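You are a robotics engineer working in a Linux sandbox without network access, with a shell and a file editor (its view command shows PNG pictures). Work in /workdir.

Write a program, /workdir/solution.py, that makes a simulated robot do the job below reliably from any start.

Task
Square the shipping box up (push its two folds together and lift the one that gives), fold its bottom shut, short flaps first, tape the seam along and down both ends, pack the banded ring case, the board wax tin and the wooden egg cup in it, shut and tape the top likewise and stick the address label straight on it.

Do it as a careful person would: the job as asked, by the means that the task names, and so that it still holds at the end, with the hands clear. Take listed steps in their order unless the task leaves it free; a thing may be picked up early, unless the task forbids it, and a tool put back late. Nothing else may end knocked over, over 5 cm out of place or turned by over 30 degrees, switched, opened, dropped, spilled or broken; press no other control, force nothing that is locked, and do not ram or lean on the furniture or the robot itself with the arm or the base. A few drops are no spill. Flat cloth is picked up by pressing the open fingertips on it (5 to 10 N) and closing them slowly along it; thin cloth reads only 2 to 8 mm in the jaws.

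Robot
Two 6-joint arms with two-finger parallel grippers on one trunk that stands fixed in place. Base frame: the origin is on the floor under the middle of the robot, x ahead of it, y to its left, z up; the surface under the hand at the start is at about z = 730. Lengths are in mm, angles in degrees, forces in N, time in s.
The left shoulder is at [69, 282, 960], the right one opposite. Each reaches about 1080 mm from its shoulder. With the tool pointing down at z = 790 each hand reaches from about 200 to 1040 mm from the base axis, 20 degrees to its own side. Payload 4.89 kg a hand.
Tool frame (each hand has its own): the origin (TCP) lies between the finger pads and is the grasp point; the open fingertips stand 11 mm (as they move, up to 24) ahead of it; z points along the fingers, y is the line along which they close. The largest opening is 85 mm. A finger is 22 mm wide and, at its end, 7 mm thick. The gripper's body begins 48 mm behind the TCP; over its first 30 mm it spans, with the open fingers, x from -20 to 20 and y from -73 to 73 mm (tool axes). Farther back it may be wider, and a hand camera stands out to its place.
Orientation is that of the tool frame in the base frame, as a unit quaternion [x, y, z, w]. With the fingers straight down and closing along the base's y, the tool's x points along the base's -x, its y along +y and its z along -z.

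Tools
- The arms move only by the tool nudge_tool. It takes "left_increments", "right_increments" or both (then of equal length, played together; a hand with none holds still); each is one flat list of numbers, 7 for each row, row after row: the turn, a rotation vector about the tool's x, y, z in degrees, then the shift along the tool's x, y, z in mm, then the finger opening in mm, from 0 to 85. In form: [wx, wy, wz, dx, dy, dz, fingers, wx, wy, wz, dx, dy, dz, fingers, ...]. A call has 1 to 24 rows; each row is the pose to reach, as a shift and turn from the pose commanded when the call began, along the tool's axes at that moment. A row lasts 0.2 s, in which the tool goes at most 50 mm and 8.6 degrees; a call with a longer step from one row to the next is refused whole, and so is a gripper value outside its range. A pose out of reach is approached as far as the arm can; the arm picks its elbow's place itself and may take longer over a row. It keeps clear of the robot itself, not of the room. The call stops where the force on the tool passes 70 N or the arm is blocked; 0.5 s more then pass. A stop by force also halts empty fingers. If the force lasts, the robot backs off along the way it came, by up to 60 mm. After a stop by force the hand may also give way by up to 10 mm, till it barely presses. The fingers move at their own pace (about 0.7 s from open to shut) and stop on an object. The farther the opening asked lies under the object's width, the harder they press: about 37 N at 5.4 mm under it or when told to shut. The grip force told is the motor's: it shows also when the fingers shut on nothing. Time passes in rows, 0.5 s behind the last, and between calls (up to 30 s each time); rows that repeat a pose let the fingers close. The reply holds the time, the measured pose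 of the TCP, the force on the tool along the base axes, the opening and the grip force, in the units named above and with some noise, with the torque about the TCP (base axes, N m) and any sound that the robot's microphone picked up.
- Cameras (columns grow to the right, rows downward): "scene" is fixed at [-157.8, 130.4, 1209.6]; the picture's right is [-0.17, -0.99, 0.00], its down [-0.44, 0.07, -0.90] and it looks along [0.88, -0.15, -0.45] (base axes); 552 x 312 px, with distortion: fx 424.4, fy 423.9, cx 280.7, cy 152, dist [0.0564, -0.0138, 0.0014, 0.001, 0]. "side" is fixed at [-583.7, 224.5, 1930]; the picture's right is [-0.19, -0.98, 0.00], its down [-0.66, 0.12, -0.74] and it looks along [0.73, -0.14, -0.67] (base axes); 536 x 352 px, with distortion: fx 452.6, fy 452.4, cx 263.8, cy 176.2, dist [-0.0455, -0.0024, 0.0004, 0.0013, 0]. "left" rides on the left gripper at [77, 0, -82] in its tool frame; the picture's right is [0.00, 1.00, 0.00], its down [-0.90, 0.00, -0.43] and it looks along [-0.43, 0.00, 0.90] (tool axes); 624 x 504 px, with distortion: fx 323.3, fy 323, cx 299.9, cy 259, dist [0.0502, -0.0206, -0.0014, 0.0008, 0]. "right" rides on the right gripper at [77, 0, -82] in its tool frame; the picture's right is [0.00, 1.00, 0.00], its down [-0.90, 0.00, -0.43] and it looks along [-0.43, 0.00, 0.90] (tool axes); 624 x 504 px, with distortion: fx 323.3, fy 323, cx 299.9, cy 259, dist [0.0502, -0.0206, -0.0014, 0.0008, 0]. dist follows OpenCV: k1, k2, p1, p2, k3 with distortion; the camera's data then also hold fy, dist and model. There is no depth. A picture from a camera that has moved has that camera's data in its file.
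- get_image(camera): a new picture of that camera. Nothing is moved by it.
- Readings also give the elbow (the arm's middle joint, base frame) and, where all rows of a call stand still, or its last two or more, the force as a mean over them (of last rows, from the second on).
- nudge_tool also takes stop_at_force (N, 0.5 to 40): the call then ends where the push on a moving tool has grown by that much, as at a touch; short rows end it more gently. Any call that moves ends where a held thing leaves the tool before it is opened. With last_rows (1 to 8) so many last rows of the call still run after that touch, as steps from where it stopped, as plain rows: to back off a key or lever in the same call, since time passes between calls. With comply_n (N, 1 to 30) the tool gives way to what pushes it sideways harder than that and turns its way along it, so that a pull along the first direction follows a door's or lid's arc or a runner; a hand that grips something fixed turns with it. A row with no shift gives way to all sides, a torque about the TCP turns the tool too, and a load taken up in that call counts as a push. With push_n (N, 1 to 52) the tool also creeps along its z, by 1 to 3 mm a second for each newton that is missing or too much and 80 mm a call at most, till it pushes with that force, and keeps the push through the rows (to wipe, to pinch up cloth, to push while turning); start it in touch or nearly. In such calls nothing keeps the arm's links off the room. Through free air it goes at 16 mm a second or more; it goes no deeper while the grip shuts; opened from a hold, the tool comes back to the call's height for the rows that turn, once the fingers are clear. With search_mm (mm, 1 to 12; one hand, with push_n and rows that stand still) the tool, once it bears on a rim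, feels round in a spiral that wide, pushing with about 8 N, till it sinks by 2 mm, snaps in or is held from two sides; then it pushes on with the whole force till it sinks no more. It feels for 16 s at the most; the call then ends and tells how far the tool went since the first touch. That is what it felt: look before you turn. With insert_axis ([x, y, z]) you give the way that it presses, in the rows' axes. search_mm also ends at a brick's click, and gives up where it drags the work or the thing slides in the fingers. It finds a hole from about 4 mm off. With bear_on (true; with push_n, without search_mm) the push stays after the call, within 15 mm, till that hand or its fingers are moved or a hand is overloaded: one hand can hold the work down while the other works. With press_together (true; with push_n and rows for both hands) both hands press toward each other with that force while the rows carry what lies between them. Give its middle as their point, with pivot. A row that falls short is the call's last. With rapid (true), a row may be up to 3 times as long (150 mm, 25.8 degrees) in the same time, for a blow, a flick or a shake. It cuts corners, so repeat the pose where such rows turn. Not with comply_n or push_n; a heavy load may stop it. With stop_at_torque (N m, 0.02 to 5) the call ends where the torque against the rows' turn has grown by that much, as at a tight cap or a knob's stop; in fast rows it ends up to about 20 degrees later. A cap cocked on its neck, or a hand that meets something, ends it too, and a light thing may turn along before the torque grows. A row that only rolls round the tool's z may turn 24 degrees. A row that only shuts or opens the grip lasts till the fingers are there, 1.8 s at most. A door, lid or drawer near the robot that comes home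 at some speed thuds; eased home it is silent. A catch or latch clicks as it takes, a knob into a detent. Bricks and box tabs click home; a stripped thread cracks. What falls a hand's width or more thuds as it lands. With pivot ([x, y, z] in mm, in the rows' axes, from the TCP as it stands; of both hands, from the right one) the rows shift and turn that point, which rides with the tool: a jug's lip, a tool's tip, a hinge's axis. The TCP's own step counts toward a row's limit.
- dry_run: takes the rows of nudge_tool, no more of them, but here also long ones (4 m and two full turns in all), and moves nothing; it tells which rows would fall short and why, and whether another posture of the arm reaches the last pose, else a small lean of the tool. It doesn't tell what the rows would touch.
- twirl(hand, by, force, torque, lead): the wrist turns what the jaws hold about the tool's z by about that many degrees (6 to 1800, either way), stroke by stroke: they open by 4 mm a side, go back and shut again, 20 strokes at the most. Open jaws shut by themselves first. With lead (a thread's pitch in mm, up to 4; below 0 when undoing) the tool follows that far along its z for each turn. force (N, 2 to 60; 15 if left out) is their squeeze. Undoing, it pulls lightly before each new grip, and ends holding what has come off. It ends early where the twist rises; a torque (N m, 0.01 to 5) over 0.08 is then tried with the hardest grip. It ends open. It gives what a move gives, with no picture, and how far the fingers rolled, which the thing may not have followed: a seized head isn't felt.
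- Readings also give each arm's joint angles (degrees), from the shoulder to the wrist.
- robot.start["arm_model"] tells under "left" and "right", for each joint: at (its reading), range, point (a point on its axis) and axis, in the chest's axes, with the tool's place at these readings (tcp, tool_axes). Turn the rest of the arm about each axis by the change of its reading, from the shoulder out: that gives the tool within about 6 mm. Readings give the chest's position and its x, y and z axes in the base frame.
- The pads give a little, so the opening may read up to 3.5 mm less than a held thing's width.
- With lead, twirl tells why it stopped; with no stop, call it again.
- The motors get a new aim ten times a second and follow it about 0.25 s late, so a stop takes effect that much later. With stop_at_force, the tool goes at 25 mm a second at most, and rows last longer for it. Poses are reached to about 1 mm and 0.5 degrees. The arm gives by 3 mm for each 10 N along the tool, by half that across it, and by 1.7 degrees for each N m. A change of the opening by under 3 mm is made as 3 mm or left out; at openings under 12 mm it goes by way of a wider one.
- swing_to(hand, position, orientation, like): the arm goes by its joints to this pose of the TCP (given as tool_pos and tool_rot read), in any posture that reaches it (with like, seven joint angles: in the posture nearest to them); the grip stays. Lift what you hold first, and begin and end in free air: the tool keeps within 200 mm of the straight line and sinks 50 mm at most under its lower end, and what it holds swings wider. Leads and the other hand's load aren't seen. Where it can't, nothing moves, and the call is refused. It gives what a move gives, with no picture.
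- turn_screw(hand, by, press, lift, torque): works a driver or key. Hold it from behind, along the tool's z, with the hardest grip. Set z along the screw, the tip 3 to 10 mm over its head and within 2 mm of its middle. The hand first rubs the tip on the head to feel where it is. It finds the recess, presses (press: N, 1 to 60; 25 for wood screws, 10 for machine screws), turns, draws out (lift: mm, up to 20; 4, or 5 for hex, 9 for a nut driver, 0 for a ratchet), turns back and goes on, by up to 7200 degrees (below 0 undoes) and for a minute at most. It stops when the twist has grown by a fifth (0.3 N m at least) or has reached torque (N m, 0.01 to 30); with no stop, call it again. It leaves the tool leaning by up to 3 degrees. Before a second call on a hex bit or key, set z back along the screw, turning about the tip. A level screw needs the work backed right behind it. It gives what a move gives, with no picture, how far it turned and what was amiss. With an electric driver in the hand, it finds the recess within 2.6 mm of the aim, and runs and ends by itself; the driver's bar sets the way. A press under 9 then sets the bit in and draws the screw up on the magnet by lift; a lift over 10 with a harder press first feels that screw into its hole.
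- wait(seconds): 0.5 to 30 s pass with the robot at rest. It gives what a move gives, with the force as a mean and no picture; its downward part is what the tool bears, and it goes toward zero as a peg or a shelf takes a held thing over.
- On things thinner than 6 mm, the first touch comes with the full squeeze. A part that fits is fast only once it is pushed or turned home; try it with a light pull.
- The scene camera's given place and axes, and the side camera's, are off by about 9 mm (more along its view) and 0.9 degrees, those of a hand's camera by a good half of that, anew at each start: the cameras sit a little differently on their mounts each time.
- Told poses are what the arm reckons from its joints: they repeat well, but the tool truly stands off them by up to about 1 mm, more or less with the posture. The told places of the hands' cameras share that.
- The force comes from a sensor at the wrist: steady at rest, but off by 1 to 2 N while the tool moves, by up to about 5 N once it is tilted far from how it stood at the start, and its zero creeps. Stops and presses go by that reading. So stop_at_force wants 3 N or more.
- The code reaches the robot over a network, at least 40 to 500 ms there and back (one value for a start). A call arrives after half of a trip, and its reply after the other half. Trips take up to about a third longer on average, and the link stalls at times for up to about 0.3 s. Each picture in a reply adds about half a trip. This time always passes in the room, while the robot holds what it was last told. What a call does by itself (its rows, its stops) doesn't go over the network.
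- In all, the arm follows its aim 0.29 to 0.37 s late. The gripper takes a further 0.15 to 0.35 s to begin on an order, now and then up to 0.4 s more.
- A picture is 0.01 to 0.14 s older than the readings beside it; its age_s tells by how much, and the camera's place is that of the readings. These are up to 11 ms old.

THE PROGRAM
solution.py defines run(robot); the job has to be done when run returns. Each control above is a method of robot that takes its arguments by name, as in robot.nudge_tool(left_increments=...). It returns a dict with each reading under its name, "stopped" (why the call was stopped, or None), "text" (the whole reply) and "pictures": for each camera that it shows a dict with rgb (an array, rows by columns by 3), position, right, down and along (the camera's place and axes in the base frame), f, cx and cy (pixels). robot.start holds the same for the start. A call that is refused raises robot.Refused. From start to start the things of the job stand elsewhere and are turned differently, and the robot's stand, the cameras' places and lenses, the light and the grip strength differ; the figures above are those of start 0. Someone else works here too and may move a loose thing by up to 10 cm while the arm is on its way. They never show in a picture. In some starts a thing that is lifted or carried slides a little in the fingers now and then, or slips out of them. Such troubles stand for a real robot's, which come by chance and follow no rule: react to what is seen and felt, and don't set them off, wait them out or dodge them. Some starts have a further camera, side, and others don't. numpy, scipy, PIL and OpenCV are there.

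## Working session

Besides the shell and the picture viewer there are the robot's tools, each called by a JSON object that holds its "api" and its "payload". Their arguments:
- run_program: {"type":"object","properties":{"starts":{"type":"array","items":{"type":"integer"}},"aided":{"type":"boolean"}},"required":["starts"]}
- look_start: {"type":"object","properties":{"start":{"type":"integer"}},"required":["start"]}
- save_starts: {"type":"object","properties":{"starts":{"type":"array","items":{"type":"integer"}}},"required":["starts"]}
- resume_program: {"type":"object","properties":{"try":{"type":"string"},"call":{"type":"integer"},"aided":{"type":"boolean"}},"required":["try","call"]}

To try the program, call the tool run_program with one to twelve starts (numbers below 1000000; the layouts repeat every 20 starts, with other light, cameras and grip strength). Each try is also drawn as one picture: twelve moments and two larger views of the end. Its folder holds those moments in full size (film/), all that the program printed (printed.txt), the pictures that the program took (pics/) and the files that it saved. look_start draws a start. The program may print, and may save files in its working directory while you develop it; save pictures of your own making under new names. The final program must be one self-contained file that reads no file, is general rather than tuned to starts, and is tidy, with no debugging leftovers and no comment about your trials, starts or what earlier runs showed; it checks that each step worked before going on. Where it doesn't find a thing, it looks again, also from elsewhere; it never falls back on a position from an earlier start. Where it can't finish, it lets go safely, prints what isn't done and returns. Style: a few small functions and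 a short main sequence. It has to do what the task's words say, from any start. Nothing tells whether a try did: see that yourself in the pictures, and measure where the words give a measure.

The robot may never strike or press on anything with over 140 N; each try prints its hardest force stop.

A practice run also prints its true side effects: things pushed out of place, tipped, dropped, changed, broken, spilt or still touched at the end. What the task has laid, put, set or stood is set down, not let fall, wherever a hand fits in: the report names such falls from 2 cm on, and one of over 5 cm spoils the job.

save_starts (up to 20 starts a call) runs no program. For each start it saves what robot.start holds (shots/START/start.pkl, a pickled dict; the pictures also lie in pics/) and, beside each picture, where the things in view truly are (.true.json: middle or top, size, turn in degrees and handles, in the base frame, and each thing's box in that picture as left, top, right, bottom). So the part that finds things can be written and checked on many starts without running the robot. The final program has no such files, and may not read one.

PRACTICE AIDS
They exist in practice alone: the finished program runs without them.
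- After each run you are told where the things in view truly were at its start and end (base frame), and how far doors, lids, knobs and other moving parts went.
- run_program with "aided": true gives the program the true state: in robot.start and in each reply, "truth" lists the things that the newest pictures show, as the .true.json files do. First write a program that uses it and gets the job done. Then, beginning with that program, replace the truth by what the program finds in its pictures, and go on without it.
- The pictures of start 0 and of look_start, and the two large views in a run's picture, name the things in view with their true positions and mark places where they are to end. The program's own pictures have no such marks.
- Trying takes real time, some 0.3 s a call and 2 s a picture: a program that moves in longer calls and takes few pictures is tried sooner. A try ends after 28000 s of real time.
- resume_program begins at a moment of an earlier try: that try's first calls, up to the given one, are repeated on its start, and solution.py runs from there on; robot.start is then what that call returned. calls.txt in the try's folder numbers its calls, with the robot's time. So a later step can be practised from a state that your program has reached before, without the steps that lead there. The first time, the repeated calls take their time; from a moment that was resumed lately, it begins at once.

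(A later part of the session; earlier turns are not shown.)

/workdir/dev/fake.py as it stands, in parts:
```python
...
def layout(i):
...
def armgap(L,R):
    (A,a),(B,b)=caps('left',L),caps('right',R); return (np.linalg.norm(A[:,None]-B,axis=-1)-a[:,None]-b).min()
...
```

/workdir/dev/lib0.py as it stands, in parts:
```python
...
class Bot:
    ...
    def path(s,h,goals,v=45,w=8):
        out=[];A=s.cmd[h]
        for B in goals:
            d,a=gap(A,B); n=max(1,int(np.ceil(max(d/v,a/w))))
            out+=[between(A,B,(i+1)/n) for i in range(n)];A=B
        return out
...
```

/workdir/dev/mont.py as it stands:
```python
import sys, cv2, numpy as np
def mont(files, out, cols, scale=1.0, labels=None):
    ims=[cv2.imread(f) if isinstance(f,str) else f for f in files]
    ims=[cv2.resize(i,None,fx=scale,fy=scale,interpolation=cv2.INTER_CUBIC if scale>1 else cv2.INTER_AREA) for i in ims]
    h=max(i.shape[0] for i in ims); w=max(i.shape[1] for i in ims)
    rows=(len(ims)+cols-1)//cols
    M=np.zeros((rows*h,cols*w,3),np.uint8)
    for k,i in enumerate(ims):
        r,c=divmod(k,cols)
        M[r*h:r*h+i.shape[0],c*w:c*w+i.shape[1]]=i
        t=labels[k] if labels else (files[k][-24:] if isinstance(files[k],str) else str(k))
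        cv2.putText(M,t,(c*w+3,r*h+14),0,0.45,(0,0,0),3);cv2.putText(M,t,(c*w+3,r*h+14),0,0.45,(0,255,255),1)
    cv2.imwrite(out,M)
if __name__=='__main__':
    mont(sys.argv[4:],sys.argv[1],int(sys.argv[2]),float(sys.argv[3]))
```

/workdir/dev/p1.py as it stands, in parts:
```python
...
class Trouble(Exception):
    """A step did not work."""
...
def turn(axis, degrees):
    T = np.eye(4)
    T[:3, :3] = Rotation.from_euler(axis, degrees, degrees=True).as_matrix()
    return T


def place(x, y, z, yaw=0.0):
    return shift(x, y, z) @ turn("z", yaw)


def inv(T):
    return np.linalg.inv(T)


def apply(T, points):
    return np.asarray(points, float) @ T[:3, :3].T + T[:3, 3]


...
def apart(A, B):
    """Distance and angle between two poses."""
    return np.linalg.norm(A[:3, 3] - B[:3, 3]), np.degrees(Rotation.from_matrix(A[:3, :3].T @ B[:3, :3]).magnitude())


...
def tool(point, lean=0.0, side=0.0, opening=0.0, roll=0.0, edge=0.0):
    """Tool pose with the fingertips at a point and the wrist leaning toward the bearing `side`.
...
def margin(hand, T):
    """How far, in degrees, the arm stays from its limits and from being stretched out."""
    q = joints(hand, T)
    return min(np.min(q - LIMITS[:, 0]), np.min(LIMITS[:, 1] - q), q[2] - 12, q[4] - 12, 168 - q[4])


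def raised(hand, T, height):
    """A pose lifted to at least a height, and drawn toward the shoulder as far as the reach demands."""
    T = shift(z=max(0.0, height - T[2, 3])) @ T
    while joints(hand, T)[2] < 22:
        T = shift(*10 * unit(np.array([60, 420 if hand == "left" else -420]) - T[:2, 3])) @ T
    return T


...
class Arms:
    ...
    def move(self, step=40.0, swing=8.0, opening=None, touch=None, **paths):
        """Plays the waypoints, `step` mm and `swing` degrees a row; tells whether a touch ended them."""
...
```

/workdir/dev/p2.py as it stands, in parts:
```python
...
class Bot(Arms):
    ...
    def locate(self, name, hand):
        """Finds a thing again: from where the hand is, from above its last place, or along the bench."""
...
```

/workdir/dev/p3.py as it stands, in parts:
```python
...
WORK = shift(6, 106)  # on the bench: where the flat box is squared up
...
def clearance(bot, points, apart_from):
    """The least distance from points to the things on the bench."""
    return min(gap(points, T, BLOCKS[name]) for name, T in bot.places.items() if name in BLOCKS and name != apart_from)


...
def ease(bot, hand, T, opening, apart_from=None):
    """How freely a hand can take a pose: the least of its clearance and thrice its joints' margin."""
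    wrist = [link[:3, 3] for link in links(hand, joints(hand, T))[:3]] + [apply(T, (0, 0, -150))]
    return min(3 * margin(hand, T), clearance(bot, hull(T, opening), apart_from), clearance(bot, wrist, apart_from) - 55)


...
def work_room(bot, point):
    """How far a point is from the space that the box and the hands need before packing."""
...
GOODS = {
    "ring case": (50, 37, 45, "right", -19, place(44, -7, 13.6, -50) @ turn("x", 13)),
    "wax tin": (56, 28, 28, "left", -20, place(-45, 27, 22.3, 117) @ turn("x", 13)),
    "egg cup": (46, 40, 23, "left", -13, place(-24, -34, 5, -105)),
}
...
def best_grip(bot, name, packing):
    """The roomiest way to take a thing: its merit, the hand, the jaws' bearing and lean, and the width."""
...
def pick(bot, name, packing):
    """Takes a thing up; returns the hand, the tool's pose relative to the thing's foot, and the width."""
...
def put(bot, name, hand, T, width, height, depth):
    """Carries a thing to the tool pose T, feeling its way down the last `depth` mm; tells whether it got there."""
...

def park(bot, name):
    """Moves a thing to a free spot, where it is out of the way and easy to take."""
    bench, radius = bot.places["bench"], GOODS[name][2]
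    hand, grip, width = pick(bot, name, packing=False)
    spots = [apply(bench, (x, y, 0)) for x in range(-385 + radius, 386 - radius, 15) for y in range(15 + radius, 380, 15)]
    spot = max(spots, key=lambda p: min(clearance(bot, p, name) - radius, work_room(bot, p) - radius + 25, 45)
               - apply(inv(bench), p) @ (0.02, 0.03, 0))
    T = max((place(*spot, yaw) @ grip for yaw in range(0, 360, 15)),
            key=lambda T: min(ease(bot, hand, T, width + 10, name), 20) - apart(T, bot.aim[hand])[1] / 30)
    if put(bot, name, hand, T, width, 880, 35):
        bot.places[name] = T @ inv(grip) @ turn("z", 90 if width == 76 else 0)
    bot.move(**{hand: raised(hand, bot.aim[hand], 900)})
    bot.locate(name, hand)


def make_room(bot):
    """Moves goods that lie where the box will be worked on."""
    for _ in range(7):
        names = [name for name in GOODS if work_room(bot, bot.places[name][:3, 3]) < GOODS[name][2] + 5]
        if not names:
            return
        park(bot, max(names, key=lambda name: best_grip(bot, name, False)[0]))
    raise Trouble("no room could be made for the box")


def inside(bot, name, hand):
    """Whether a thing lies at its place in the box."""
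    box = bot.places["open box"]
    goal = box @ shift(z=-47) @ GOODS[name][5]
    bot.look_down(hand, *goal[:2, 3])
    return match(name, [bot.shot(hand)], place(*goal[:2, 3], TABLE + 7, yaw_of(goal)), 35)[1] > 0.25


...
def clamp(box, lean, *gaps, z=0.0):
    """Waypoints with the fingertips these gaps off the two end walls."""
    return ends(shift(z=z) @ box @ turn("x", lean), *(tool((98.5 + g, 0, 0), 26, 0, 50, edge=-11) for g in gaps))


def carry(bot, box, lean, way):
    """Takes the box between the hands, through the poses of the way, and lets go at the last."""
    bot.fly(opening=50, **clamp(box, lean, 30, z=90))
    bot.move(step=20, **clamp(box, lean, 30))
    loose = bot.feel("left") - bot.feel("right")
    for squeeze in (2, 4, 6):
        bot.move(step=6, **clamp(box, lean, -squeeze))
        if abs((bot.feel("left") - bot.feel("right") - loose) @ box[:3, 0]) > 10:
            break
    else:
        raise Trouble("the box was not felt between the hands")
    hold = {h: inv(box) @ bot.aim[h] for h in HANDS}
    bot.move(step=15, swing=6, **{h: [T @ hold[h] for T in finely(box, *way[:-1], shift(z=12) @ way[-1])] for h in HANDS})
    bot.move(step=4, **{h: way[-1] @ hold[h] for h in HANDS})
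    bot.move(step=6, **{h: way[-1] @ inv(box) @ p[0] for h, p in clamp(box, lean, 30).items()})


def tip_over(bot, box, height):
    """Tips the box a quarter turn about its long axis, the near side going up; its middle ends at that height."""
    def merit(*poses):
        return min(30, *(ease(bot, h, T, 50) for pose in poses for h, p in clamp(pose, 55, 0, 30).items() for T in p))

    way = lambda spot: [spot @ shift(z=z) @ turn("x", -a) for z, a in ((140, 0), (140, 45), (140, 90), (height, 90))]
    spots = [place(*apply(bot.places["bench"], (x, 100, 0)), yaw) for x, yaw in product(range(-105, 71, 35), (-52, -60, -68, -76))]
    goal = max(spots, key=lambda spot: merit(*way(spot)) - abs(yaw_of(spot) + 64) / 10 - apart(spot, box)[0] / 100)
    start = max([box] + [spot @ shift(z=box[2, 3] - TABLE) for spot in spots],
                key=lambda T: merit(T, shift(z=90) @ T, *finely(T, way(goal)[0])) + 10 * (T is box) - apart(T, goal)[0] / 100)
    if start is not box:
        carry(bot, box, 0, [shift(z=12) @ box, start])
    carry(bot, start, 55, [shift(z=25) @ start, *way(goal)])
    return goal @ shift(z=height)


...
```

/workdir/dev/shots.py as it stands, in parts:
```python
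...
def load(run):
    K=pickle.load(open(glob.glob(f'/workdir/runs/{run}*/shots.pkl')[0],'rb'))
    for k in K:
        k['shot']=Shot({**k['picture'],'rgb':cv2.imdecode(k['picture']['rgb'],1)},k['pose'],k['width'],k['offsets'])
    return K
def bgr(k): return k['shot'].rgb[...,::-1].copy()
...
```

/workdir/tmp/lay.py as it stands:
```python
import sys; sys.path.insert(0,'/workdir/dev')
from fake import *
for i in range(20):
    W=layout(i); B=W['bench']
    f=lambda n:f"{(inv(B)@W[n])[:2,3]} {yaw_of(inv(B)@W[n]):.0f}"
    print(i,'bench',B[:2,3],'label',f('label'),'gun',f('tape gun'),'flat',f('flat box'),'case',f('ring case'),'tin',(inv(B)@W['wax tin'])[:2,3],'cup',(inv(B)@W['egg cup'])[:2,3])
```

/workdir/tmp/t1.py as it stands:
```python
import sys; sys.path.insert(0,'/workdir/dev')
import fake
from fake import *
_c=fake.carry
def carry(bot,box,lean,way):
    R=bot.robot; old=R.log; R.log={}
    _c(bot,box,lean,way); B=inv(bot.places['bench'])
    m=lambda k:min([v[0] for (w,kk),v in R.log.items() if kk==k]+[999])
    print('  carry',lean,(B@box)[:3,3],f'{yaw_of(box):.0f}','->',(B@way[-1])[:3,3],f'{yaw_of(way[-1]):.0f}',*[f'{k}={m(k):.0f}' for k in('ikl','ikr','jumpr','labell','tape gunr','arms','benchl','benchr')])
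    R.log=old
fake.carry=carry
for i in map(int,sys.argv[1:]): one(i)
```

```bash
cd /workdir && python - <<'E'
s=open('dev/p3.py').read()
s=s.replace('''    spots = [place(*apply(bot.places["bench"], (x, 100, 0)), yaw) for x, yaw in product(range(-105, 71, 35), (-52, -60, -68, -76))]
''','''    spots = [place(*apply(bot.places["bench"], (x, y, 0)), yaw)
             for x, y, yaw in product(range(-105, 71, 35), (100, 78), (-52, -60, -68, -76))]
''')
open('dev/p3.py','w').write(s)
E
OMP_NUM_THREADS=1 python tmp/t1.py 10 | cut -c1-150; for i in 311 318 411 418; do OMP_NUM_THREADS=1 python dev/fake.py $i 2>&1 | grep  "^[0-9]* t=" | cut -c1-330; done
```

```text
  carry 55 [-51. 106.  66.] -45 -> [-105.   78.  112.] -68 ikl=34 ikr=19 jumpr=-8 labell=50 tape gunr=121 arms=191 benchl=133 benchr=258
  carry 0 [-105.   78.  112.] -68 -> [-131.   98.  114.] -33 ikl=39 ikr=14 jumpr=-12 labell=75 tape gunr=158 arms=190 benchl=159 benchr=216
  carry 55 [-131.   98.  112.] -33 -> [-70.  78.  68.] -68 ikl=24 ikr=8 jumpr=-10 labell=21 tape gunr=150 arms=151 benchl=102 benchr=245
  carry 55 [-70.  78.  68.] -68 -> [-105.   78.   49.] -68 ikl=38 ikr=13 jumpr=-12 labell=6 tape gunr=168 arms=191 benchl=115 benchr=268
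  carry 0 [-105.   78.   47.] -68 -> [-131.   98.   49.] -33 ikl=39 ikr=14 jumpr=-12 labell=35 tape gunr=106 arms=190 benchl=131 benchr=197
The box is packed, taped and labelled.
10 t=1020 calls=395 cup:r15/46>[-362.   38.] ase:r14/50>[-340.  150.] tin:r14/56>[-162.  298.] drag turn21
311 t=237 calls=120 tin:l14/56>[303.  43.] ase:r14/50>[-130.  315.] ase:l14/50>[-130.  315.] ase:l14/50>[-130.  315.] ase:l14/50>[-130.  315.] ase:l14/50>[-130.  315.] ase:l14/50>[-130.  315.]
318 t=220 calls=115 cup:r15/46>[-362.   38.] tin:r14/56>[-342.  133.] ase:r10/76>[245.  60.] ase:r12/76>[245.  60.] ase:r12/76>[245.  60.] ase:r12/76>[245.  60.] ase:r12/76>[245.  60.]
411 t=1001 calls=391 ase:r14/50>[260.  60.] tin:l14/56>[-252.   43.] drag
418 t=1017 calls=385 cup:r15/46>[-362.   38.] ase:r11/76>[-340.  150.] drag turn-86
```

```bash
cd /workdir && python - <<'E'
s=open('dev/p3.py').read()
old=s[s.index('def park('):s.index('def inside(')]
s=s.replace(old,'''def park(bot, name):
    """Moves a thing to a free spot, where it is out of the way and easy to take."""
    bench, (_, _, radius, packer, *_) = bot.places["bench"], GOODS[name]
    spots = [apply(bench, (x, y, 0)) for x in range(-385 + radius, 386 - radius, 15) for y in range(15 + radius, 380, 15)]
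    spots.sort(key=lambda p: apply(inv(bench), p) @ (0.02, 0.03, 0)
               - min(clearance(bot, p, name) - radius, work_room(bot, p) - radius + 25, 45))
    for _ in range(4):
        hand, grip, width = pick(bot, name, packing=False)
        spot = next(p for p in spots if min(margin(h, tool(p + (0, 0, 130), 10, 180)) for h in (hand, packer)) > 0)
        T = max((place(*spot, yaw) @ grip for yaw in range(0, 360, 15)),
                key=lambda T: min(ease(bot, hand, T, width + 10, name), 20) - apart(T, bot.aim[hand])[1] / 30)
        if put(bot, name, hand, T, width, 880, 35):
            bot.places[name] = T @ inv(grip) @ turn("z", 90 if width == 76 else 0)
        bot.move(**{hand: raised(hand, bot.aim[hand], 900)})
        if np.linalg.norm(bot.locate(name, hand)[:3, 3] - spot) < 20:
            return
    raise Trouble(f"the {name} could not be moved out of the way")


def make_room(bot):
    """Moves goods that lie where the box will be worked on, the easiest to take first."""
    names = [name for name in GOODS if work_room(bot, bot.places[name][:3, 3]) < GOODS[name][2] + 5]
    while names:
        names.sort(key=lambda name: best_grip(bot, name, False)[0])
        park(bot, names.pop())


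''')
open('dev/p3.py','w').write(s)
E
cat > tmp/t2.py <<'E'
import sys; sys.path.insert(0,'/workdir/dev')
from fake import *
for i in (107,207,15,13,2):
    W=layout(i); flat=W['bench']@WORK
    pin = lambda y, z: flat @ tool((-105, y, z), 60, -90, roll=180)
    R=flat @ tool((200, 0, 150), 0, 0, 70)
    print(i,[(round(margin('left',T)),round(armgap(T,R))) for T in (flat @ tool((-230, -70, 130), 22, 180),pin(-170,80),pin(-150,40),pin(-98,20),pin(-98,0))], round(margin('right',R)))
E
python tmp/t2.py; OMP_NUM_THREADS=1 python dev/fake.py $(seq 0 19) 311 318 2>&1 | grep -v "^The box" | cut -c1-200
```

```text
107 [(42, 208), (27, 6), (26, 26), (24, 59), (24, 68)] 35
207 [(58, 168), (-12, 49), (-12, 79), (13, 106), (12, 118)] 30
15 [(50, 189), (13, 36), (21, 56), (23, 82), (23, 92)] 32
13 [(40, 230), (25, 18), (24, 49), (22, 92), (22, 103)] 38
2 [(56, 175), (3, 62), (12, 90), (21, 121), (21, 135)] 33
1 t=966 calls=365 tin:r14/56>[-267.  148.] drag turn17
3 t=974 calls=376 ase:r14/50>[-325.  180.] tin:r14/56>[-267.   43.] drag
5 t=990 calls=374 ase:r14/50>[-160.  300.] drag turn-26
7 t=970 calls=365 drag turn15
8 t=970 calls=361 drag turn89 turn75
10 t=1020 calls=395 cup:r15/46>[-362.   38.] ase:r14/50>[-340.  150.] tin:r14/56>[-162.  298.] drag turn21
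12 t=983 calls=374 ase:r14/50>[-340.   60.] drag turn37
14 t=992 calls=382 tin:l14/56>[-357.   43.] ase:r14/50>[-280.  135.] drag
16 t=962 calls=362 drag turn-35
18 t=1031 calls=398 cup:r15/46>[-362.   38.] ase:r11/76>[-340.  150.] drag turn-86
311 t=1018 calls=392 tin:l14/56>[-357.   43.] ase:r14/50>[260.  60.] drag
0 t=981 calls=374 ase:r14/50>[-340.  240.] drag turn-22
2 t=1024 calls=397 ase:r0/50>[-340.  180.] drag turn36
4 t=1008 calls=386 ase:r14/50>[-325.  165.] drag turn23
6 t=975 calls=372 cup:l15/46>[-362.   38.] ase:r14/50>[-340.  150.] drag
9 t=1017 calls=390 ase:r14/50>[-340.   60.] tin:l14/56>[-357.  178.] drag turn-27
11 t=1026 calls=404 ase:r14/50>[260.  60.] tin:l14/56>[-252.   43.] drag
13 t=997 calls=386 ase:r14/50>[-340.  180.] drag turn14
15 t=1013 calls=387 ase:r13/76>[-340.  195.] drag turn-27
17 t=988 calls=375 ase:r13/76>[-235.  225.] drag turn12
19 t=939 calls=355 ase:r14/50>[-340.  210.] drag
318 t=1079 calls=415 cup:r15/46>[-362.   38.] tin:r14/56>[-342.  133.] ase:r10/76>[245.  60.] drag ase:r12/76>[-130.  315.] turn-86 ase:l10/76>[-115.  315.]
mapstar/square_up/overfold                        tabl        n=22 worst -8 @7  [0, 1, 2, 3, 4, 5, 6, 7]
lay_tape/fetch_gun/take_gun                       ring caser  n=2 worst 5 @1  [1, 311]
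seal/lay_tape/return_gun                          ring caser  n=1 worst 5 @1  [1]
park/park/pick                                    tape gunr   n=1 worst 0 @2  [2]
turn_upright/tip_over/carry                       trunkl      n=1 worst 19 @15  [15]
turn_flat/turn_flat/m                             ikl         n=2 worst -12 @318 [  22.   88.    0.   88.   90. -113.] [16, 318]
turn_upright/tip_over/carry                       labell      n=2 worst 1 @311  [311, 318]
align_flat/rest/fly                               ikl         n=1 worst -9 @318 [  21.   81.    3.   84.   90. -114.] [318]
```

```bash
cd /workdir && python - <<'E'
s=open('dev/p3.py').read()
s=s.replace('''    bot.move(step=20, **clamp(box, lean, 30))
    loose =''','''    if bot.move(step=5, touch=12, **clamp(box, lean, 30)):
        raise Trouble("a hand met something beside the box")
    loose =''')
open('dev/p3.py','w').write(s)
E
python dev/build.py; nproc
```

```text
2
```

{"api": "run_program", "payload": {"starts": [0,2,8,10,15,18], "aided": true}}

```text
start 0: the program ran to its end; ended at 1235 s after 517 calls; force stops 0; side effects: none; picture: runs/052_start0/film.png
truly, at the start (base frame, mm): shipping box middle [556.0, -11.0, 732.0], turned -23.0 degrees; banded ring case middle [746.0, -315.0, 748.0], turned -132.0 degrees; shipping box inside top [541.0, -48.0, 798.0], turned -23.0 degrees; board wax tin middle [677.0, 150.0, 744.0], turned 23.0 degrees; wooden egg cup middle [360.0, 101.0, 750.0], turned -85.0 degrees; address label middle [636.0, 279.0, 805.0], turned -40.0 degrees; wrapping paper roll middle [725.0, 399.0, 855.0], turned -45.0 degrees; shipping box back bottom flap middle [646.0, -134.0, 740.0], turned to 0.0 degrees (shut 90.0, open 0.0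); shipping box back wall middle [676.0, -61.0, 740.0], turned to 178.0 degrees (shut 90.0, open 0.0); label feeder middle [638.0, 282.0, 767.0], turned -40.0 degrees; shipping box front bottom flap middle [526.0, -84.0, 732.0], turned to 0.0 degrees (shut 90.0, open 0.0); shipping box left bottom flap middle [500.0, -69.0, 738.0], turned to 0.0 degrees (shut 90.0, open 0.0); shipping box left wall middle [529.0, 0.0, 738.0], turned to 2.0 degrees (shut 90.0, open 0.0); shipping box back top flap middle [707.0, 12.0, 740.0], turned to 0.0 degrees (shut 90.0, open 0.0); shipping box front top flap middle [587.0, 62.0, 732.0], turned to 0.0 degrees (shut 90.0, open 0.0); shipping box left top flap middle [557.0, 69.0, 738.0], turned to 0.0 degrees (shut 90.0, open 0.0)
truly, at the end (base frame, mm): shipping box middle [608.0, -26.0, 777.0], turned -35.0 degrees; banded ring case middle [603.0, -112.0, 756.0], turned -87.0 degrees; shipping box inside top [570.0, -81.0, 738.0], turned -35.0 degrees; board wax tin middle [553.0, -35.0, 751.0], turned 33.0 degrees; wooden egg cup middle [536.0, -98.0, 756.0], turned -13.0 degrees; address label middle [590.0, -54.0, 825.0], turned -125.0 degrees; wrapping paper roll middle [725.0, 399.0, 855.0], turned -45.0 degrees; label feeder middle [638.0, 282.0, 767.0], turned -40.0 degrees; shipping box back top flap middle [556.0, -112.0, 823.0], turned to 90.2 degrees (shut 90.0, open 0.0); shipping box back wall middle [537.0, -140.0, 777.0], turned to 92.8 degrees (shut 90.0, open 0.0); shipping box right top flap middle [624.0, -120.0, 819.0], turned to 90.0 degrees (shut 90.0, open 0.0)
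truly, parts that move: shipping box back bottom flap turns from 90 (shut) to 0 (open) degrees: 0 at the start, 0 to 90.4 on the way, 90 at the end; shipping box back wall turns from 90 (shut) to 0 (open) degrees: 178 at the start, 45 to 178 on the way, 92.8 at the end; shipping box front bottom flap turns from 90 (shut) to 0 (open) degrees: 0 at the start, 0 to 91.4 on the way, 90 at the end; shipping box left bottom flap turns from 90 (shut) to 0 (open) degrees: 0 at the start, 0 to 117.8 on the way, 89.6 at the end; shipping box left wall turns from 90 (shut) to 0 (open) degrees: 2 at the start, 2 to 135 on the way, 87.2 at the end; shipping box back top flap turns from 90 (shut) to 0 (open) degrees: 0 at the start, -0.5 to 91.2 on the way, 90.2 at the end; shipping box front top flap turns from 90 (shut) to 0 (open) degrees: 0 at the start, -0.2 to 90.4 on the way, 90.4 at the end; shipping box left top flap turns from 90 (shut) to 0 (open) degrees: 0 at the start, 0 to 115.6 on the way, 90 at the end
The box is packed, taped and labelled.
calls 517, 1235 s

start 2: the program ran to its end; ended at 136 s after 65 calls; force stops 0; side effects: none; picture: runs/052_start2/film.png
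truly, at the start (base frame, mm): shipping box middle [680.0, -149.0, 732.0], turned -81.0 degrees; banded ring case middle [888.0, -304.0, 748.0], turned 36.0 degrees; shipping box inside top [641.0, -156.0, 798.0], turned -81.0 degrees; board wax tin middle [641.0, 27.0, 744.0], turned -130.0 degrees; wooden egg cup middle [471.0, -64.0, 750.0], turned -77.0 degrees; address label middle [670.0, 166.0, 805.0], turned -51.0 degrees; wrapping paper roll middle [760.0, 293.0, 855.0], turned -45.0 degrees; shipping box right bottom flap middle [633.0, -319.0, 734.0], turned to -0.0 degrees (shut 90.0, open 0.0); shipping box back bottom flap middle [624.0, -290.0, 740.0], turned to 0.0 degrees (shut 90.0, open 0.0); label feeder middle [672.0, 168.0, 767.0], turned -51.0 degrees; shipping box right wall middle [707.0, -307.0, 734.0], turned to 2.0 degrees (shut 90.0, open 0.0); shipping box back wall middle [702.0, -277.0, 740.0], turned to 178.0 degrees (shut 90.0, open 0.0); shipping box right top flap middle [780.0, -295.0, 734.0], turned to -0.0 degrees (shut 90.0, open 0.0); shipping box back top flap middle [779.0, -264.0, 740.0], turned to 0.0 degrees (shut 90.0, open 0.0); shipping box front bottom flap middle [603.0, -162.0, 732.0], turned to 0.0 degrees (shut 90.0, open 0.0); shipping box left bottom flap middle [602.0, -132.0, 738.0], turned to 0.0 degrees (shut 90.0, open 0.0)
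truly, at the end (base frame, mm): shipping box middle [680.0, -149.0, 732.0], turned -81.0 degrees; banded ring case middle [483.0, 58.0, 748.0], turned 29.0 degrees; shipping box inside top [641.0, -156.0, 798.0], turned -81.0 degrees; board wax tin middle [641.0, 27.0, 744.0], turned -130.0 degrees; wooden egg cup middle [471.0, -64.0, 750.0], turned -77.0 degrees; address label middle [670.0, 166.0, 805.0], turned -51.0 degrees; shipping box back bottom flap middle [624.0, -290.0, 740.0], turned to 0.0 degrees (shut 90.0, open 0.0); shipping box right bottom flap middle [633.0, -319.0, 734.0], turned to -0.0 degrees (shut 90.0, open 0.0); wrapping paper roll middle [760.0, 293.0, 855.0], turned -45.0 degrees; shipping box right wall middle [707.0, -307.0, 734.0], turned to 2.0 degrees (shut 90.0, open 0.0); shipping box back wall middle [702.0, -277.0, 740.0], turned to 178.0 degrees (shut 90.0, open 0.0)
truly, parts that move: shipping box right bottom flap turns from 90 (shut) to 0 (open) degrees: -0 at the start, -0 to -0 on the way, -0 at the end; shipping box back bottom flap turns from 90 (shut) to 0 (open) degrees: 0 at the start, 0 to 0 on the way, 0 at the end; shipping box right wall turns from 90 (shut) to 0 (open) degrees: 2 at the start, 2 to 2 on the way, 2 at the end; shipping box back wall turns from 90 (shut) to 0 (open) degrees: 178 at the start, 178 to 178 on the way, 178 at the end; shipping box right top flap turns from 90 (shut) to 0 (open) degrees: -0 at the start, -0 to -0 on the way, -0 at the end; shipping box back top flap turns from 90 (shut) to 0 (open) degrees: 0 at the start, 0 to 0 on the way, 0 at the end; shipping box front bottom flap turns from 90 (shut) to 0 (open) degrees: 0 at the start, 0 to 0 on the way, 0 at the end; shipping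 box left bottom flap turns from 90 (shut) to 0 (open) degrees: 0 at the start, 0 to 0 on the way, 0 at the end
Stopped: the ring case was not found. Not done: square the box up, stand it bottom up, shut and tape its bottom, turn it upright, pack the goods, shut and tape its top, stick the label on.
calls 65, 136 s

start 8: the program ran to its end; ended at 239 s after 94 calls; force stops 0; side effects: none; picture: runs/052_start8/film.png
truly, at the start (base frame, mm): shipping box middle [709.0, -36.0, 732.0], turned 151.0 degrees; banded ring case middle [843.0, -352.0, 748.0], turned 113.0 degrees; shipping box inside top [728.0, -2.0, 798.0], turned 151.0 degrees; board wax tin middle [397.0, 128.0, 744.0], turned -70.0 degrees; wooden egg cup middle [454.0, 208.0, 750.0], turned 156.0 degrees; address label middle [642.0, 267.0, 805.0], turned -45.0 degrees; label feeder middle [644.0, 269.0, 767.0], turned -45.0 degrees; wrapping paper roll middle [760.0, 435.0, 855.0], turned -45.0 degrees; shipping box right bottom flap middle [605.0, 107.0, 734.0], turned to -0.0 degrees (shut 90.0, open 0.0); shipping box back bottom flap middle [633.0, 96.0, 740.0], turned to 0.0 degrees (shut 90.0, open 0.0); shipping box left top flap middle [698.0, -116.0, 738.0], turned to 0.0 degrees (shut 90.0, open 0.0); shipping box front top flap middle [670.0, -105.0, 732.0], turned to 0.0 degrees (shut 90.0, open 0.0); shipping box right wall middle [569.0, 42.0, 734.0], turned to 2.0 degrees (shut 90.0, open 0.0); shipping box back wall middle [595.0, 27.0, 740.0], turned to 178.0 degrees (shut 90.0, open 0.0); packing leaflet middle [947.0, 169.0, 863.0], turned -45.0 degrees; shipping box front bottom flap middle [747.0, 33.0, 732.0], turned to 0.0 degrees (shut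 90.0, open 0.0)
truly, at the end (base frame, mm): shipping box middle [631.0, -16.0, 732.0], turned -63.0 degrees; banded ring case middle [843.0, -352.0, 748.0], turned 113.0 degrees; shipping box inside top [596.0, -34.0, 799.0], turned -63.0 degrees; board wax tin middle [397.0, 128.0, 744.0], turned -70.0 degrees; wooden egg cup middle [454.0, 208.0, 750.0], turned 156.0 degrees; address label middle [642.0, 267.0, 805.0], turned -45.0 degrees; wrapping paper roll middle [760.0, 435.0, 855.0], turned -45.0 degrees; label feeder middle [644.0, 269.0, 767.0], turned -45.0 degrees; shipping box right bottom flap middle [611.0, -140.0, 798.0], turned to -0.1 degrees (shut 90.0, open 0.0); shipping box back bottom flap middle [565.0, -59.0, 865.0], turned to 0.5 degrees (shut 90.0, open 0.0)
truly, parts that move: shipping box right bottom flap turns from 90 (shut) to 0 (open) degrees: -0 at the start, -0.1 to -0 on the way, -0.1 at the end; shipping box back bottom flap turns from 90 (shut) to 0 (open) degrees: 0 at the start, 0 to 0.5 on the way, 0.5 at the end; shipping box left top flap turns from 90 (shut) to 0 (open) degrees: 0 at the start, 0 to 0.4 on the way, 0.3 at the end; shipping box front top flap turns from 90 (shut) to 0 (open) degrees: 0 at the start, 0 to 0 on the way, 0 at the end; shipping box right wall turns from 90 (shut) to 0 (open) degrees: 2 at the start, 2 to 135 on the way, 86.2 at the end; shipping box back wall turns from 90 (shut) to 0 (open) degrees: 178 at the start, 45 to 178 on the way, 93.8 at the end; shipping box front bottom flap turns from 90 (shut) to 0 (open) degrees: 0 at the start, 0 to 0 on the way, -0 at the end; shipping box back top flap turns from 90 (shut) to 0 (open) degrees: 0 at the start, 0 to 0.4 on the way, 0.4 at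 the end
Stopped: the opened box was not found. Not done: square the box up, stand it bottom up, shut and tape its bottom, turn it upright, pack the goods, shut and tape its top, stick the label on.
calls 94, 238 s

start 10: the program ran to its end; ended at 347 s after 173 calls; force stops 0; side effects: none; picture: runs/052_start10/film.png
truly, at the start (base frame, mm): shipping box middle [809.0, -72.0, 732.0], turned -66.0 degrees; banded ring case middle [897.0, -331.0, 748.0], turned 162.0 degrees; shipping box inside top [773.0, -88.0, 798.0], turned -66.0 degrees; board wax tin middle [706.0, 67.0, 744.0], turned -43.0 degrees; wooden egg cup middle [554.0, 60.0, 750.0], turned 150.0 degrees; address label middle [707.0, 228.0, 805.0], turned -45.0 degrees; label feeder middle [710.0, 230.0, 767.0], turned -45.0 degrees; shipping box back bottom flap middle [790.0, -222.0, 740.0], turned to 0.0 degrees (shut 90.0, open 0.0); wrapping paper roll middle [866.0, 399.0, 855.0], turned -45.0 degrees; shipping box right bottom flap middle [806.0, -248.0, 734.0], turned to -0.0 degrees (shut 90.0, open 0.0); shipping box left bottom flap middle [728.0, -75.0, 738.0], turned to 0.0 degrees (shut 90.0, open 0.0); shipping box left wall middle [797.0, -44.0, 738.0], turned to 2.0 degrees (shut 90.0, open 0.0); shipping box front bottom flap middle [737.0, -104.0, 732.0], turned to 0.0 degrees (shut 90.0, open 0.0); shipping box back wall middle [862.0, -190.0, 740.0], turned to 178.0 degrees (shut 90.0, open 0.0); shipping box left top flap middle [865.0, -14.0, 738.0], turned to 0.0 degrees (shut 90.0, open 0.0); shipping box right wall middle [874.0, -218.0, 734.0], turned to 2.0 degrees (shut 90.0, open 0.0)
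truly, at the end (base frame, mm): shipping box middle [641.0, -98.0, 841.0], turned -33.0 degrees; banded ring case middle [565.0, 143.0, 748.0], turned 166.0 degrees; shipping box inside top [678.0, -42.0, 881.0], turned -33.0 degrees; board wax tin middle [796.0, 122.0, 744.0], turned 2.0 degrees; wooden egg cup middle [471.0, 81.0, 750.0], turned 151.0 degrees; address label middle [707.0, 228.0, 805.0], turned -45.0 degrees; shipping box front bottom flap middle [641.0, -98.0, 920.0], turned to 0.0 degrees (shut 90.0, open 0.0)
truly, parts that move: shipping box back bottom flap turns from 90 (shut) to 0 (open) degrees: 0 at the start, 0 to 0 on the way, 0 at the end; shipping box right bottom flap turns from 90 (shut) to 0 (open) degrees: -0 at the start, -0 to -0 on the way, -0 at the end; shipping box left bottom flap turns from 90 (shut) to 0 (open) degrees: 0 at the start, -0.1 to 0.1 on the way, -0.1 at the end; shipping box left wall turns from 90 (shut) to 0 (open) degrees: 2 at the start, 2 to 135 on the way, 89.2 at the end; shipping box front bottom flap turns from 90 (shut) to 0 (open) degrees: 0 at the start, 0 to 0.1 on the way, 0 at the end; shipping box back wall turns from 90 (shut) to 0 (open) degrees: 178 at the start, 45 to 178 on the way, 90.8 at the end; shipping box left top flap turns from 90 (shut) to 0 (open) degrees: 0 at the start, 0 to 0 on the way, 0 at the end; shipping box right wall turns from 90 (shut) to 0 (open) degrees: 2 at the start, 2 to 135 on the way, 89.2 at the end
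Stopped: the open box was not found. Not done: stand it bottom up, shut and tape its bottom, turn it upright, pack the goods, shut and tape its top, stick the label on.
calls 173, 347 s

start 15: the program ran to its end; ended at 367 s after 149 calls; force stops 0; side effects: none; picture: runs/052_start15/film.png
truly, at the start (base frame, mm): shipping box middle [510.0, -138.0, 732.0], turned -18.0 degrees; banded ring case middle [736.0, -335.0, 748.0], turned 78.0 degrees; shipping box inside top [498.0, -176.0, 798.0], turned -18.0 degrees; board wax tin middle [365.0, -44.0, 744.0], turned 17.0 degrees; wooden egg cup middle [706.0, -6.0, 750.0], turned -80.0 degrees; address label middle [568.0, 136.0, 805.0], turned -46.0 degrees; label feeder middle [570.0, 138.0, 767.0], turned -46.0 degrees; wrapping paper roll middle [689.0, 293.0, 855.0], turned -45.0 degrees; shipping box right bottom flap middle [640.0, -258.0, 734.0], turned to -0.0 degrees (shut 90.0, open 0.0); shipping box back bottom flap middle [610.0, -253.0, 740.0], turned to 0.0 degrees (shut 90.0, open 0.0); red tape gun middle [852.0, -352.0, 759.0], turned 67.0 degrees; shipping box left top flap middle [504.0, -57.0, 738.0], turned to 0.0 degrees (shut 90.0, open 0.0); shipping box right wall middle [663.0, -187.0, 734.0], turned to 2.0 degrees (shut 90.0, open 0.0); shipping box front top flap middle [534.0, -63.0, 732.0], turned to 0.0 degrees (shut 90.0, open 0.0); shipping box back wall middle [634.0, -178.0, 740.0], turned to 178.0 degrees (shut 90.0, open 0.0); shipping box front bottom flap middle [486.0, -213.0, 732.0], turned to 0.0 degrees (shut 90.0, open 0.0)
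truly, at the end (base frame, mm): shipping box middle [506.0, -240.0, 841.0], turned -32.0 degrees; banded ring case middle [421.0, 68.0, 748.0], turned 75.0 degrees; shipping box inside top [542.0, -184.0, 881.0], turned -32.0 degrees; board wax tin middle [365.0, -44.0, 744.0], turned 17.0 degrees; wooden egg cup middle [706.0, -6.0, 750.0], turned -80.0 degrees; address label middle [568.0, 136.0, 805.0], turned -46.0 degrees; shipping box front bottom flap middle [506.0, -240.0, 920.0], turned to 0.0 degrees (shut 90.0, open 0.0); shipping box right bottom flap middle [625.0, -237.0, 916.0], turned to -0.0 degrees (shut 90.0, open 0.0); shipping box left bottom flap middle [461.0, -133.0, 916.0], turned to 0.0 degrees (shut 90.0, open 0.0); shipping box right wall middle [625.0, -236.0, 841.0], turned to 89.0 degrees (shut 90.0, open 0.0); wrapping paper roll middle [689.0, 293.0, 855.0], turned -45.0 degrees; shipping box front top flap middle [506.0, -240.0, 763.0], turned to 0.1 degrees (shut 90.0, open 0.0); shipping box back bottom flap middle [580.0, -129.0, 920.0], turned to 0.0 degrees (shut 90.0, open 0.0); shipping box left wall middle [461.0, -133.0, 841.0], turned to 89.0 degrees (shut 90.0, open 0.0); shipping box back wall middle [580.0, -129.0, 841.0], turned to 91.0 degrees (shut 90.0, open 0.0); shipping box right top flap middle [625.0, -237.0, 767.0], turned to -0.1 degrees (shut 90.0, open 0.0)
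truly, parts that move: shipping box right bottom flap turns from 90 (shut) to 0 (open) degrees: -0 at the start, -0 to -0 on the way, -0 at the end; shipping box back bottom flap turns from 90 (shut) to 0 (open) degrees: 0 at the start, 0 to 0 on the way, 0 at the end; shipping box left top flap turns from 90 (shut) to 0 (open) degrees: 0 at the start, 0 to 0 on the way, 0 at the end; shipping box right wall turns from 90 (shut) to 0 (open) degrees: 2 at the start, 2 to 135 on the way, 89 at the end; shipping box front top flap turns from 90 (shut) to 0 (open) degrees: 0 at the start, 0 to 0.1 on the way, 0.1 at the end; shipping box back wall turns from 90 (shut) to 0 (open) degrees: 178 at the start, 45 to 178 on the way, 91 at the end; shipping box front bottom flap turns from 90 (shut) to 0 (open) degrees: 0 at the start, 0 to 0.1 on the way, 0 at the end; shipping box left bottom flap turns from 90 (shut) to 0 (open) degrees: 0 at the start, 0 to 0 on the way, 0 at the end
Stopped: the open box was not found. Not done: stand it bottom up, shut and tape its bottom, turn it upright, pack the goods, shut and tape its top, stick the label on.
calls 149, 366 s

start 18: the program ran to its end; ended at 883 s after 382 calls; force stops 0; side effects: none; picture: runs/052_start18/film.png
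truly, at the start (base frame, mm): shipping box middle [662.0, -86.0, 732.0], turned 41.0 degrees; banded ring case middle [815.0, -169.0, 748.0], turned 37.0 degrees; shipping box inside top [688.0, -116.0, 798.0], turned 41.0 degrees; board wax tin middle [407.0, 19.0, 744.0], turned 37.0 degrees; wooden egg cup middle [497.0, 51.0, 750.0], turned -173.0 degrees; address label middle [587.0, 177.0, 805.0], turned -42.0 degrees; label feeder middle [589.0, 179.0, 767.0], turned -42.0 degrees; wrapping paper roll middle [725.0, 399.0, 855.0], turned -45.0 degrees; shipping box back top flap middle [707.0, 59.0, 740.0], turned to 0.0 degrees (shut 90.0, open 0.0); shipping box front top flap middle [610.0, -27.0, 732.0], turned to 0.0 degrees (shut 90.0, open 0.0); shipping box left top flap middle [590.0, -50.0, 738.0], turned to 0.0 degrees (shut 90.0, open 0.0); shipping box left bottom flap middle [689.0, -162.0, 738.0], turned to 0.0 degrees (shut 90.0, open 0.0); red tape gun middle [886.0, -242.0, 759.0], turned 58.0 degrees; shipping box front bottom flap middle [714.0, -145.0, 732.0], turned to 0.0 degrees (shut 90.0, open 0.0); shipping box back wall middle [760.0, 0.0, 740.0], turned to 178.0 degrees (shut 90.0, open 0.0); shipping box left wall middle [640.0, -106.0, 738.0], turned to 2.0 degrees (shut 90.0, open 0.0)
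truly, at the end (base frame, mm): shipping box middle [544.0, -149.0, 841.0], turned -27.0 degrees; banded ring case middle [425.0, 141.0, 748.0], turned 45.0 degrees; shipping box inside top [574.0, -89.0, 881.0], turned -27.0 degrees; board wax tin middle [407.0, 19.0, 744.0], turned 37.0 degrees; wooden egg cup middle [330.0, 81.0, 750.0], turned -174.0 degrees; address label middle [587.0, 177.0, 805.0], turned -42.0 degrees; wrapping paper roll middle [725.0, 399.0, 855.0], turned -45.0 degrees; shipping box front bottom flap middle [559.0, -119.0, 887.0], turned to 90.3 degrees (shut 90.0, open 0.0); shipping box right bottom flap middle [635.0, -118.0, 883.0], turned to 90.0 degrees (shut 90.0, open 0.0); label feeder middle [589.0, 179.0, 767.0], turned -42.0 degrees; shipping box left bottom flap middle [520.0, -63.0, 883.0], turned to 90.0 degrees (shut 90.0, open 0.0); shipping box front top flap middle [544.0, -149.0, 763.0], turned to 0.2 degrees (shut 90.0, open 0.0); shipping box right wall middle [664.0, -135.0, 841.0], turned to 87.0 degrees (shut 90.0, open 0.0); shipping box back bottom flap middle [595.0, -62.0, 887.0], turned to 90.3 degrees (shut 90.0, open 0.0); shipping box left wall middle [491.0, -47.0, 841.0], turned to 87.0 degrees (shut 90.0, open 0.0)
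truly, parts that move: shipping box back top flap turns from 90 (shut) to 0 (open) degrees: 0 at the start, -0.2 to 2.5 on the way, 1.1 at the end; shipping box front top flap turns from 90 (shut) to 0 (open) degrees: 0 at the start, -0.1 to 2.5 on the way, 0.2 at the end; shipping box left top flap turns from 90 (shut) to 0 (open) degrees: 0 at the start, 0 to 0 on the way, 0 at the end; shipping box left bottom flap turns from 90 (shut) to 0 (open) degrees: 0 at the start, 0 to 117.8 on the way, 90 at the end; shipping box front bottom flap turns from 90 (shut) to 0 (open) degrees: 0 at the start, 0 to 91.6 on the way, 90.3 at the end; shipping box back wall turns from 90 (shut) to 0 (open) degrees: 178 at the start, 45 to 178 on the way, 93 at the end; shipping box left wall turns from 90 (shut) to 0 (open) degrees: 2 at the start, 2 to 135 on the way, 87 at the end; shipping box back bottom flap turns from 90 (shut) to 0 (open) degrees: 0 at the start, 0 to 90.4 on the way, 90.3 at the end
Stopped: the tape did not hold. Not done: shut and tape its bottom, turn it upright, pack the goods, shut and tape its top, stick the label on.
calls 382, 883 s
```

```bash
cd /workdir; for s in 2 8 10 15; do echo "--- $s"; grep -v "feel\|  pic" runs/052_start$s/log.txt | cut -c1-140 | tail -n 16; done; echo; grep -h "match" runs/052_start0/log.txt | awk '{print $4,$5,$6}' | tr '\n' ';' | sed 's/\[[^;]*//g'; cat dev/shots.py
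```

```text
--- 2
[33 70s] > park ring case
[33 70s] > pick ring case
[36 76s] match ring case 0.79 [ 886.7 -305.4  730. ] 36.9 off [-0.5 -1.5] 0.0
[40 86s]   TRUE banded ring case [888.0, -304.0, 749.0] -> [888.0, -304.0, 808.0] 37.0 tilt 0
[40 86s] > put ring case right 50 880 35
[41 87s]   TRUE banded ring case [888.0, -304.0, 808.0] -> [888.0, -304.0, 853.0] 37.0 tilt 0
[42 93s]   TRUE banded ring case [888.0, -304.0, 853.0] -> [483.0, 58.0, 781.0] 29.0 tilt 0
[43 96s]   TRUE banded ring case [483.0, 58.0, 781.0] -> [484.0, 58.0, 749.0] 29.0 tilt 0
[43 96s] put:604<park:623 STOP stopped in row 8 (right hand): the force on the tool changed by as muc [0.5 1.4] 
[45 100s] < put True
[47 102s] match ring case 0.23 [482.7  56.8 730. ] -150.0 off [-2.5  0.5] 0.0
[50 107s] match ring case 0.23 [589.4 -86.  730. ] -171.4 off [-23.5 177.5] -21.4
[53 111s] match ring case 0.29 [ 588.1 -104.4  730. ] -80.7 off [  7.5 115.5] 69.3
[56 117s] match ring case 0.32 [ 616.5 -237.1  730. ] -79.5 off [116.5  -6.5] 70.5
[59 122s] match ring case 0.33 [ 800.  -318.4  730. ] -80.7 off [ 65.5 -95.5] 69.3
[59 122s] FAILED Trouble('the ring case was not found') step:1220 square_up:766 align_flat:695 make_room:636 wrapped:1174 park:626 locate:45
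--- 8
[33 70s] > drag_flat
[40 88s] match flat box 0.63 [672.1 -87.4 730. ] 152.6 off [ 5.3 -8.7] 1.5
[40 88s] > turn_flat 162.41757548157864
[50 116s] match flat box 0.66 [675.7 -86.3 730. ] -123.4 off [-2.7 -2.7] 84.0
[50 116s] > turn_flat 78.39828324702796
[60 143s] match flat box 0.64 [670.8 -90.7 730. ] -49.7 off [ 6.3 -1.7] 73.7
[60 143s] > raise_fold 28
[70 179s] < raise_fold True
[70 179s] > overfold
[75 190s] overfold:734<square_up:773 STOP stopped in row 7 (left hand): the force on the tool changed by as much [2.  0.3] 
[79 202s] overfold:739<square_up:773 STOP stopped in row 16 (right hand): the force on the tool changed by as mu [1.4 1.8] 
[85 220s] < overfold True
[88 224s] match lying box 0.32 [634.8 -23.7 795. ] -63.1 off [-25.2  15.8] -13.3
[88 224s] match lying box 0.05 [632.  -32.8 778.6] -62.7 off [-69.2   7.8] -12.9
[88 224s] match lying box 0.01 [ 867.8 -123.9  757.9] -64.6 off [125.8 128.8] -14.9
[88 224s] FAILED Trouble('the opened box was not found') step:1220 square_up:774 find_opened:760
--- 10
[109 223s] > overfold
[114 233s] overfold:734<square_up:773 STOP stopped in row 7 (left hand): the force on the tool changed by as much [2.7 0.3] 
[118 244s] overfold:739<square_up:773 STOP stopped in row 17 (right hand): the force on the tool changed by as mu [2.2 1.9] 
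[124 262s] < overfold True
[127 265s] match lying box 0.63 [742.3 -63.9 795. ] -64.9 off [-28.2  17.8] -14.9
[127 265s] match lying box 0.35 [733.4 -61.1 778.6] -65.3 off [-85.2  12.8] -15.3
[127 265s] match lying box 0.36 [733.9 -78.9 757.9] -65.3 off [-98.2   1.8] -15.3
[127 265s] ===== 2 stand it bottom up
[127 265s] > tip_over 111.5
[139 293s] > line_up
[155 321s] match open box 0.30 [680.5 -42.9 841.5] -33.3 off [2.6 1.6] -0.0
[158 324s] match open box 0.11 [ 806.6 -107.8  841.5] -1.9 off [143.6  16.6] 31.4
[161 327s] match open box 0.19 [677.5 -40.4 841.5] -33.3 off [-144.4  -51.4] -0.0
[164 330s] match open box 0.12 [647.9 -86.7 841.5] -31.9 off [ 110.6 -160.4] 1.4
[167 335s] match open box 0.17 [1040.3  -55.   841.5] -51.8 off [-87.4 189.6] -18.6
[167 335s] FAILED Trouble('the open box was not found') step:1220 stand_bottom_up:832 wrapped:1174 line_up:827 find_box:750 locate:452
--- 15
[74 191s] > overfold
[79 204s] overfold:734<square_up:773 STOP stopped in row 7 (left hand): the force on the tool changed by as much [4.4 0.5] 
[83 216s] overfold:739<square_up:773 STOP stopped in row 17 (right hand): the force on the tool changed by as mu [4.4 1.4] 
[89 237s] < overfold True
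[92 241s] match lying box 0.52 [ 569.1 -166.3  795. ] -57.7 off [-24.2  22.8] -13.3
[92 241s] match lying box 0.26 [ 557.2 -161.5  778.6] -57.7 off [-85.2  17.8] -13.3
[92 241s] match lying box 0.26 [ 545.7 -157.4  757.9] -57.3 off [-123.2   12.8] -12.9
[92 241s] ===== 2 stand it bottom up
[92 241s] > tip_over 111.5
[115 299s] > line_up
[131 333s] match open box 0.32 [ 545.1 -184.8  841.5] -32.0 off [1.6 4.6] 1.0
[134 337s] match open box 0.25 [ 545.1 -184.8  841.5] -32.0 off [1.6 4.6] 1.0
[137 341s] match open box 0.23 [ 538.8 -182.3  841.5] -32.0 off [-95.4 -61.4] 1.0
[140 346s] match open box 0.13 [ 528.2 -167.   841.5] -11.6 off [ 141.6 -108.4] 21.4
[143 352s] match open box 0.16 [1009.  -417.4  841.5] -42.5 off [172.6  51.6] -9.5
[143 352s] FAILED Trouble('the open box was not found') step:1220 stand_bottom_up:832 wrapped:1174 line_up:827 find_box:750 locate:452

bench 0.73 ;flat box 0.66;label 0.82 ;tape gun 0.64;ring case 0.74;wax tin 0.87;egg cup 0.66;flat box 0.68;ring case 0.79;ring case 0.79;flat box 0.67;flat box 0.67;flat box 0.66;lying box 0.64;lying box 0.37;lying box 0.36;open box 0.37;shut box 0.56;tape gun 0.66;tape gun 0.70;hub 0.70 ;tape gun 0.72;tape gun 0.68;hub 0.78 ;shut box 0.63;open box 0.48;open box 0.47;ring case 0.80;ring case 0.81;open box 0.47;wax tin 0.86;wax tin 0.87;wax tin 0.67;open box 0.48;egg cup 0.70;egg cup 0.80;shut box 0.55;tape gun 0.67;hub 0.56 ;tape gun 0.76;tape gun 0.63;hub 0.80 ;shut box 0.63;shut box 0.64;label 0.86 ;label 0.06 ;label 0.75 ;import sys,glob,pickle; sys.path.insert(0,'/workdir/dev')
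exec(''.join(open(f'/workdir/dev/p{i}.py').read() for i in (1,2,3)))
np.set_printoptions(precision=1,suppress=True,linewidth=220)
from mont import mont
def load(run):
    K=pickle.load(open(glob.glob(f'/workdir/runs/{run}*/shots.pkl')[0],'rb'))
    for k in K:
        k['shot']=Shot({**k['picture'],'rgb':cv2.imdecode(k['picture']['rgb'],1)},k['pose'],k['width'],k['offsets'])
    return K
def bgr(k): return k['shot'].rgb[...,::-1].copy()
def draw(im,k,pts,col=(0,0,255)):
    cv2.polylines(im,[np.int32(k['shot'].pixels(np.asarray(pts,float))*16)],False,col,1,cv2.LINE_AA,4); return im
def outline(im,k,name,T,col=(0,0,255)):
    for l in SHAPES[name][3]:
        l=np.concatenate([np.linspace(a,b,6) for a,b in zip(l,l[1:])]); draw(im,k,apply(T,np.column_stack([l.real,l.imag,0*l.real+SHAPES[name][0]])),col)
    return im
if __name__=='__main__':
    K=load(sys.argv[1]); ids=[int(a) for a in sys.argv[4:]]
    mont([bgr(K[i]) for i in ids],'/workdir/tmp/a.png',int(sys.argv[2]),float(sys.argv[3]),[f"{i} {K[i]['where']}" for i in ids])
```

```bash
cd /workdir && cat > tmp/v.py <<'E'
import sys; sys.path.insert(0,'/workdir/dev')
from shots import *
ims=[];lab=[]
for a in sys.argv[3:]:
    r,i=a.split(':'); K=load(r); k=K[int(i)]; ims.append(bgr(k)); lab.append(f"{r[4:]} {i} {k['where'][:22]}")
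mont(ims,'/workdir/tmp/a.png',int(sys.argv[1]),float(sys.argv[2]),lab)
E
python tmp/v.py 3 0.8 052_start2:-5 052_start2:-4 052_start8:-1 052_start10:-5 052_start15:-5 052_start15:-4
```

```text
(no output)
```

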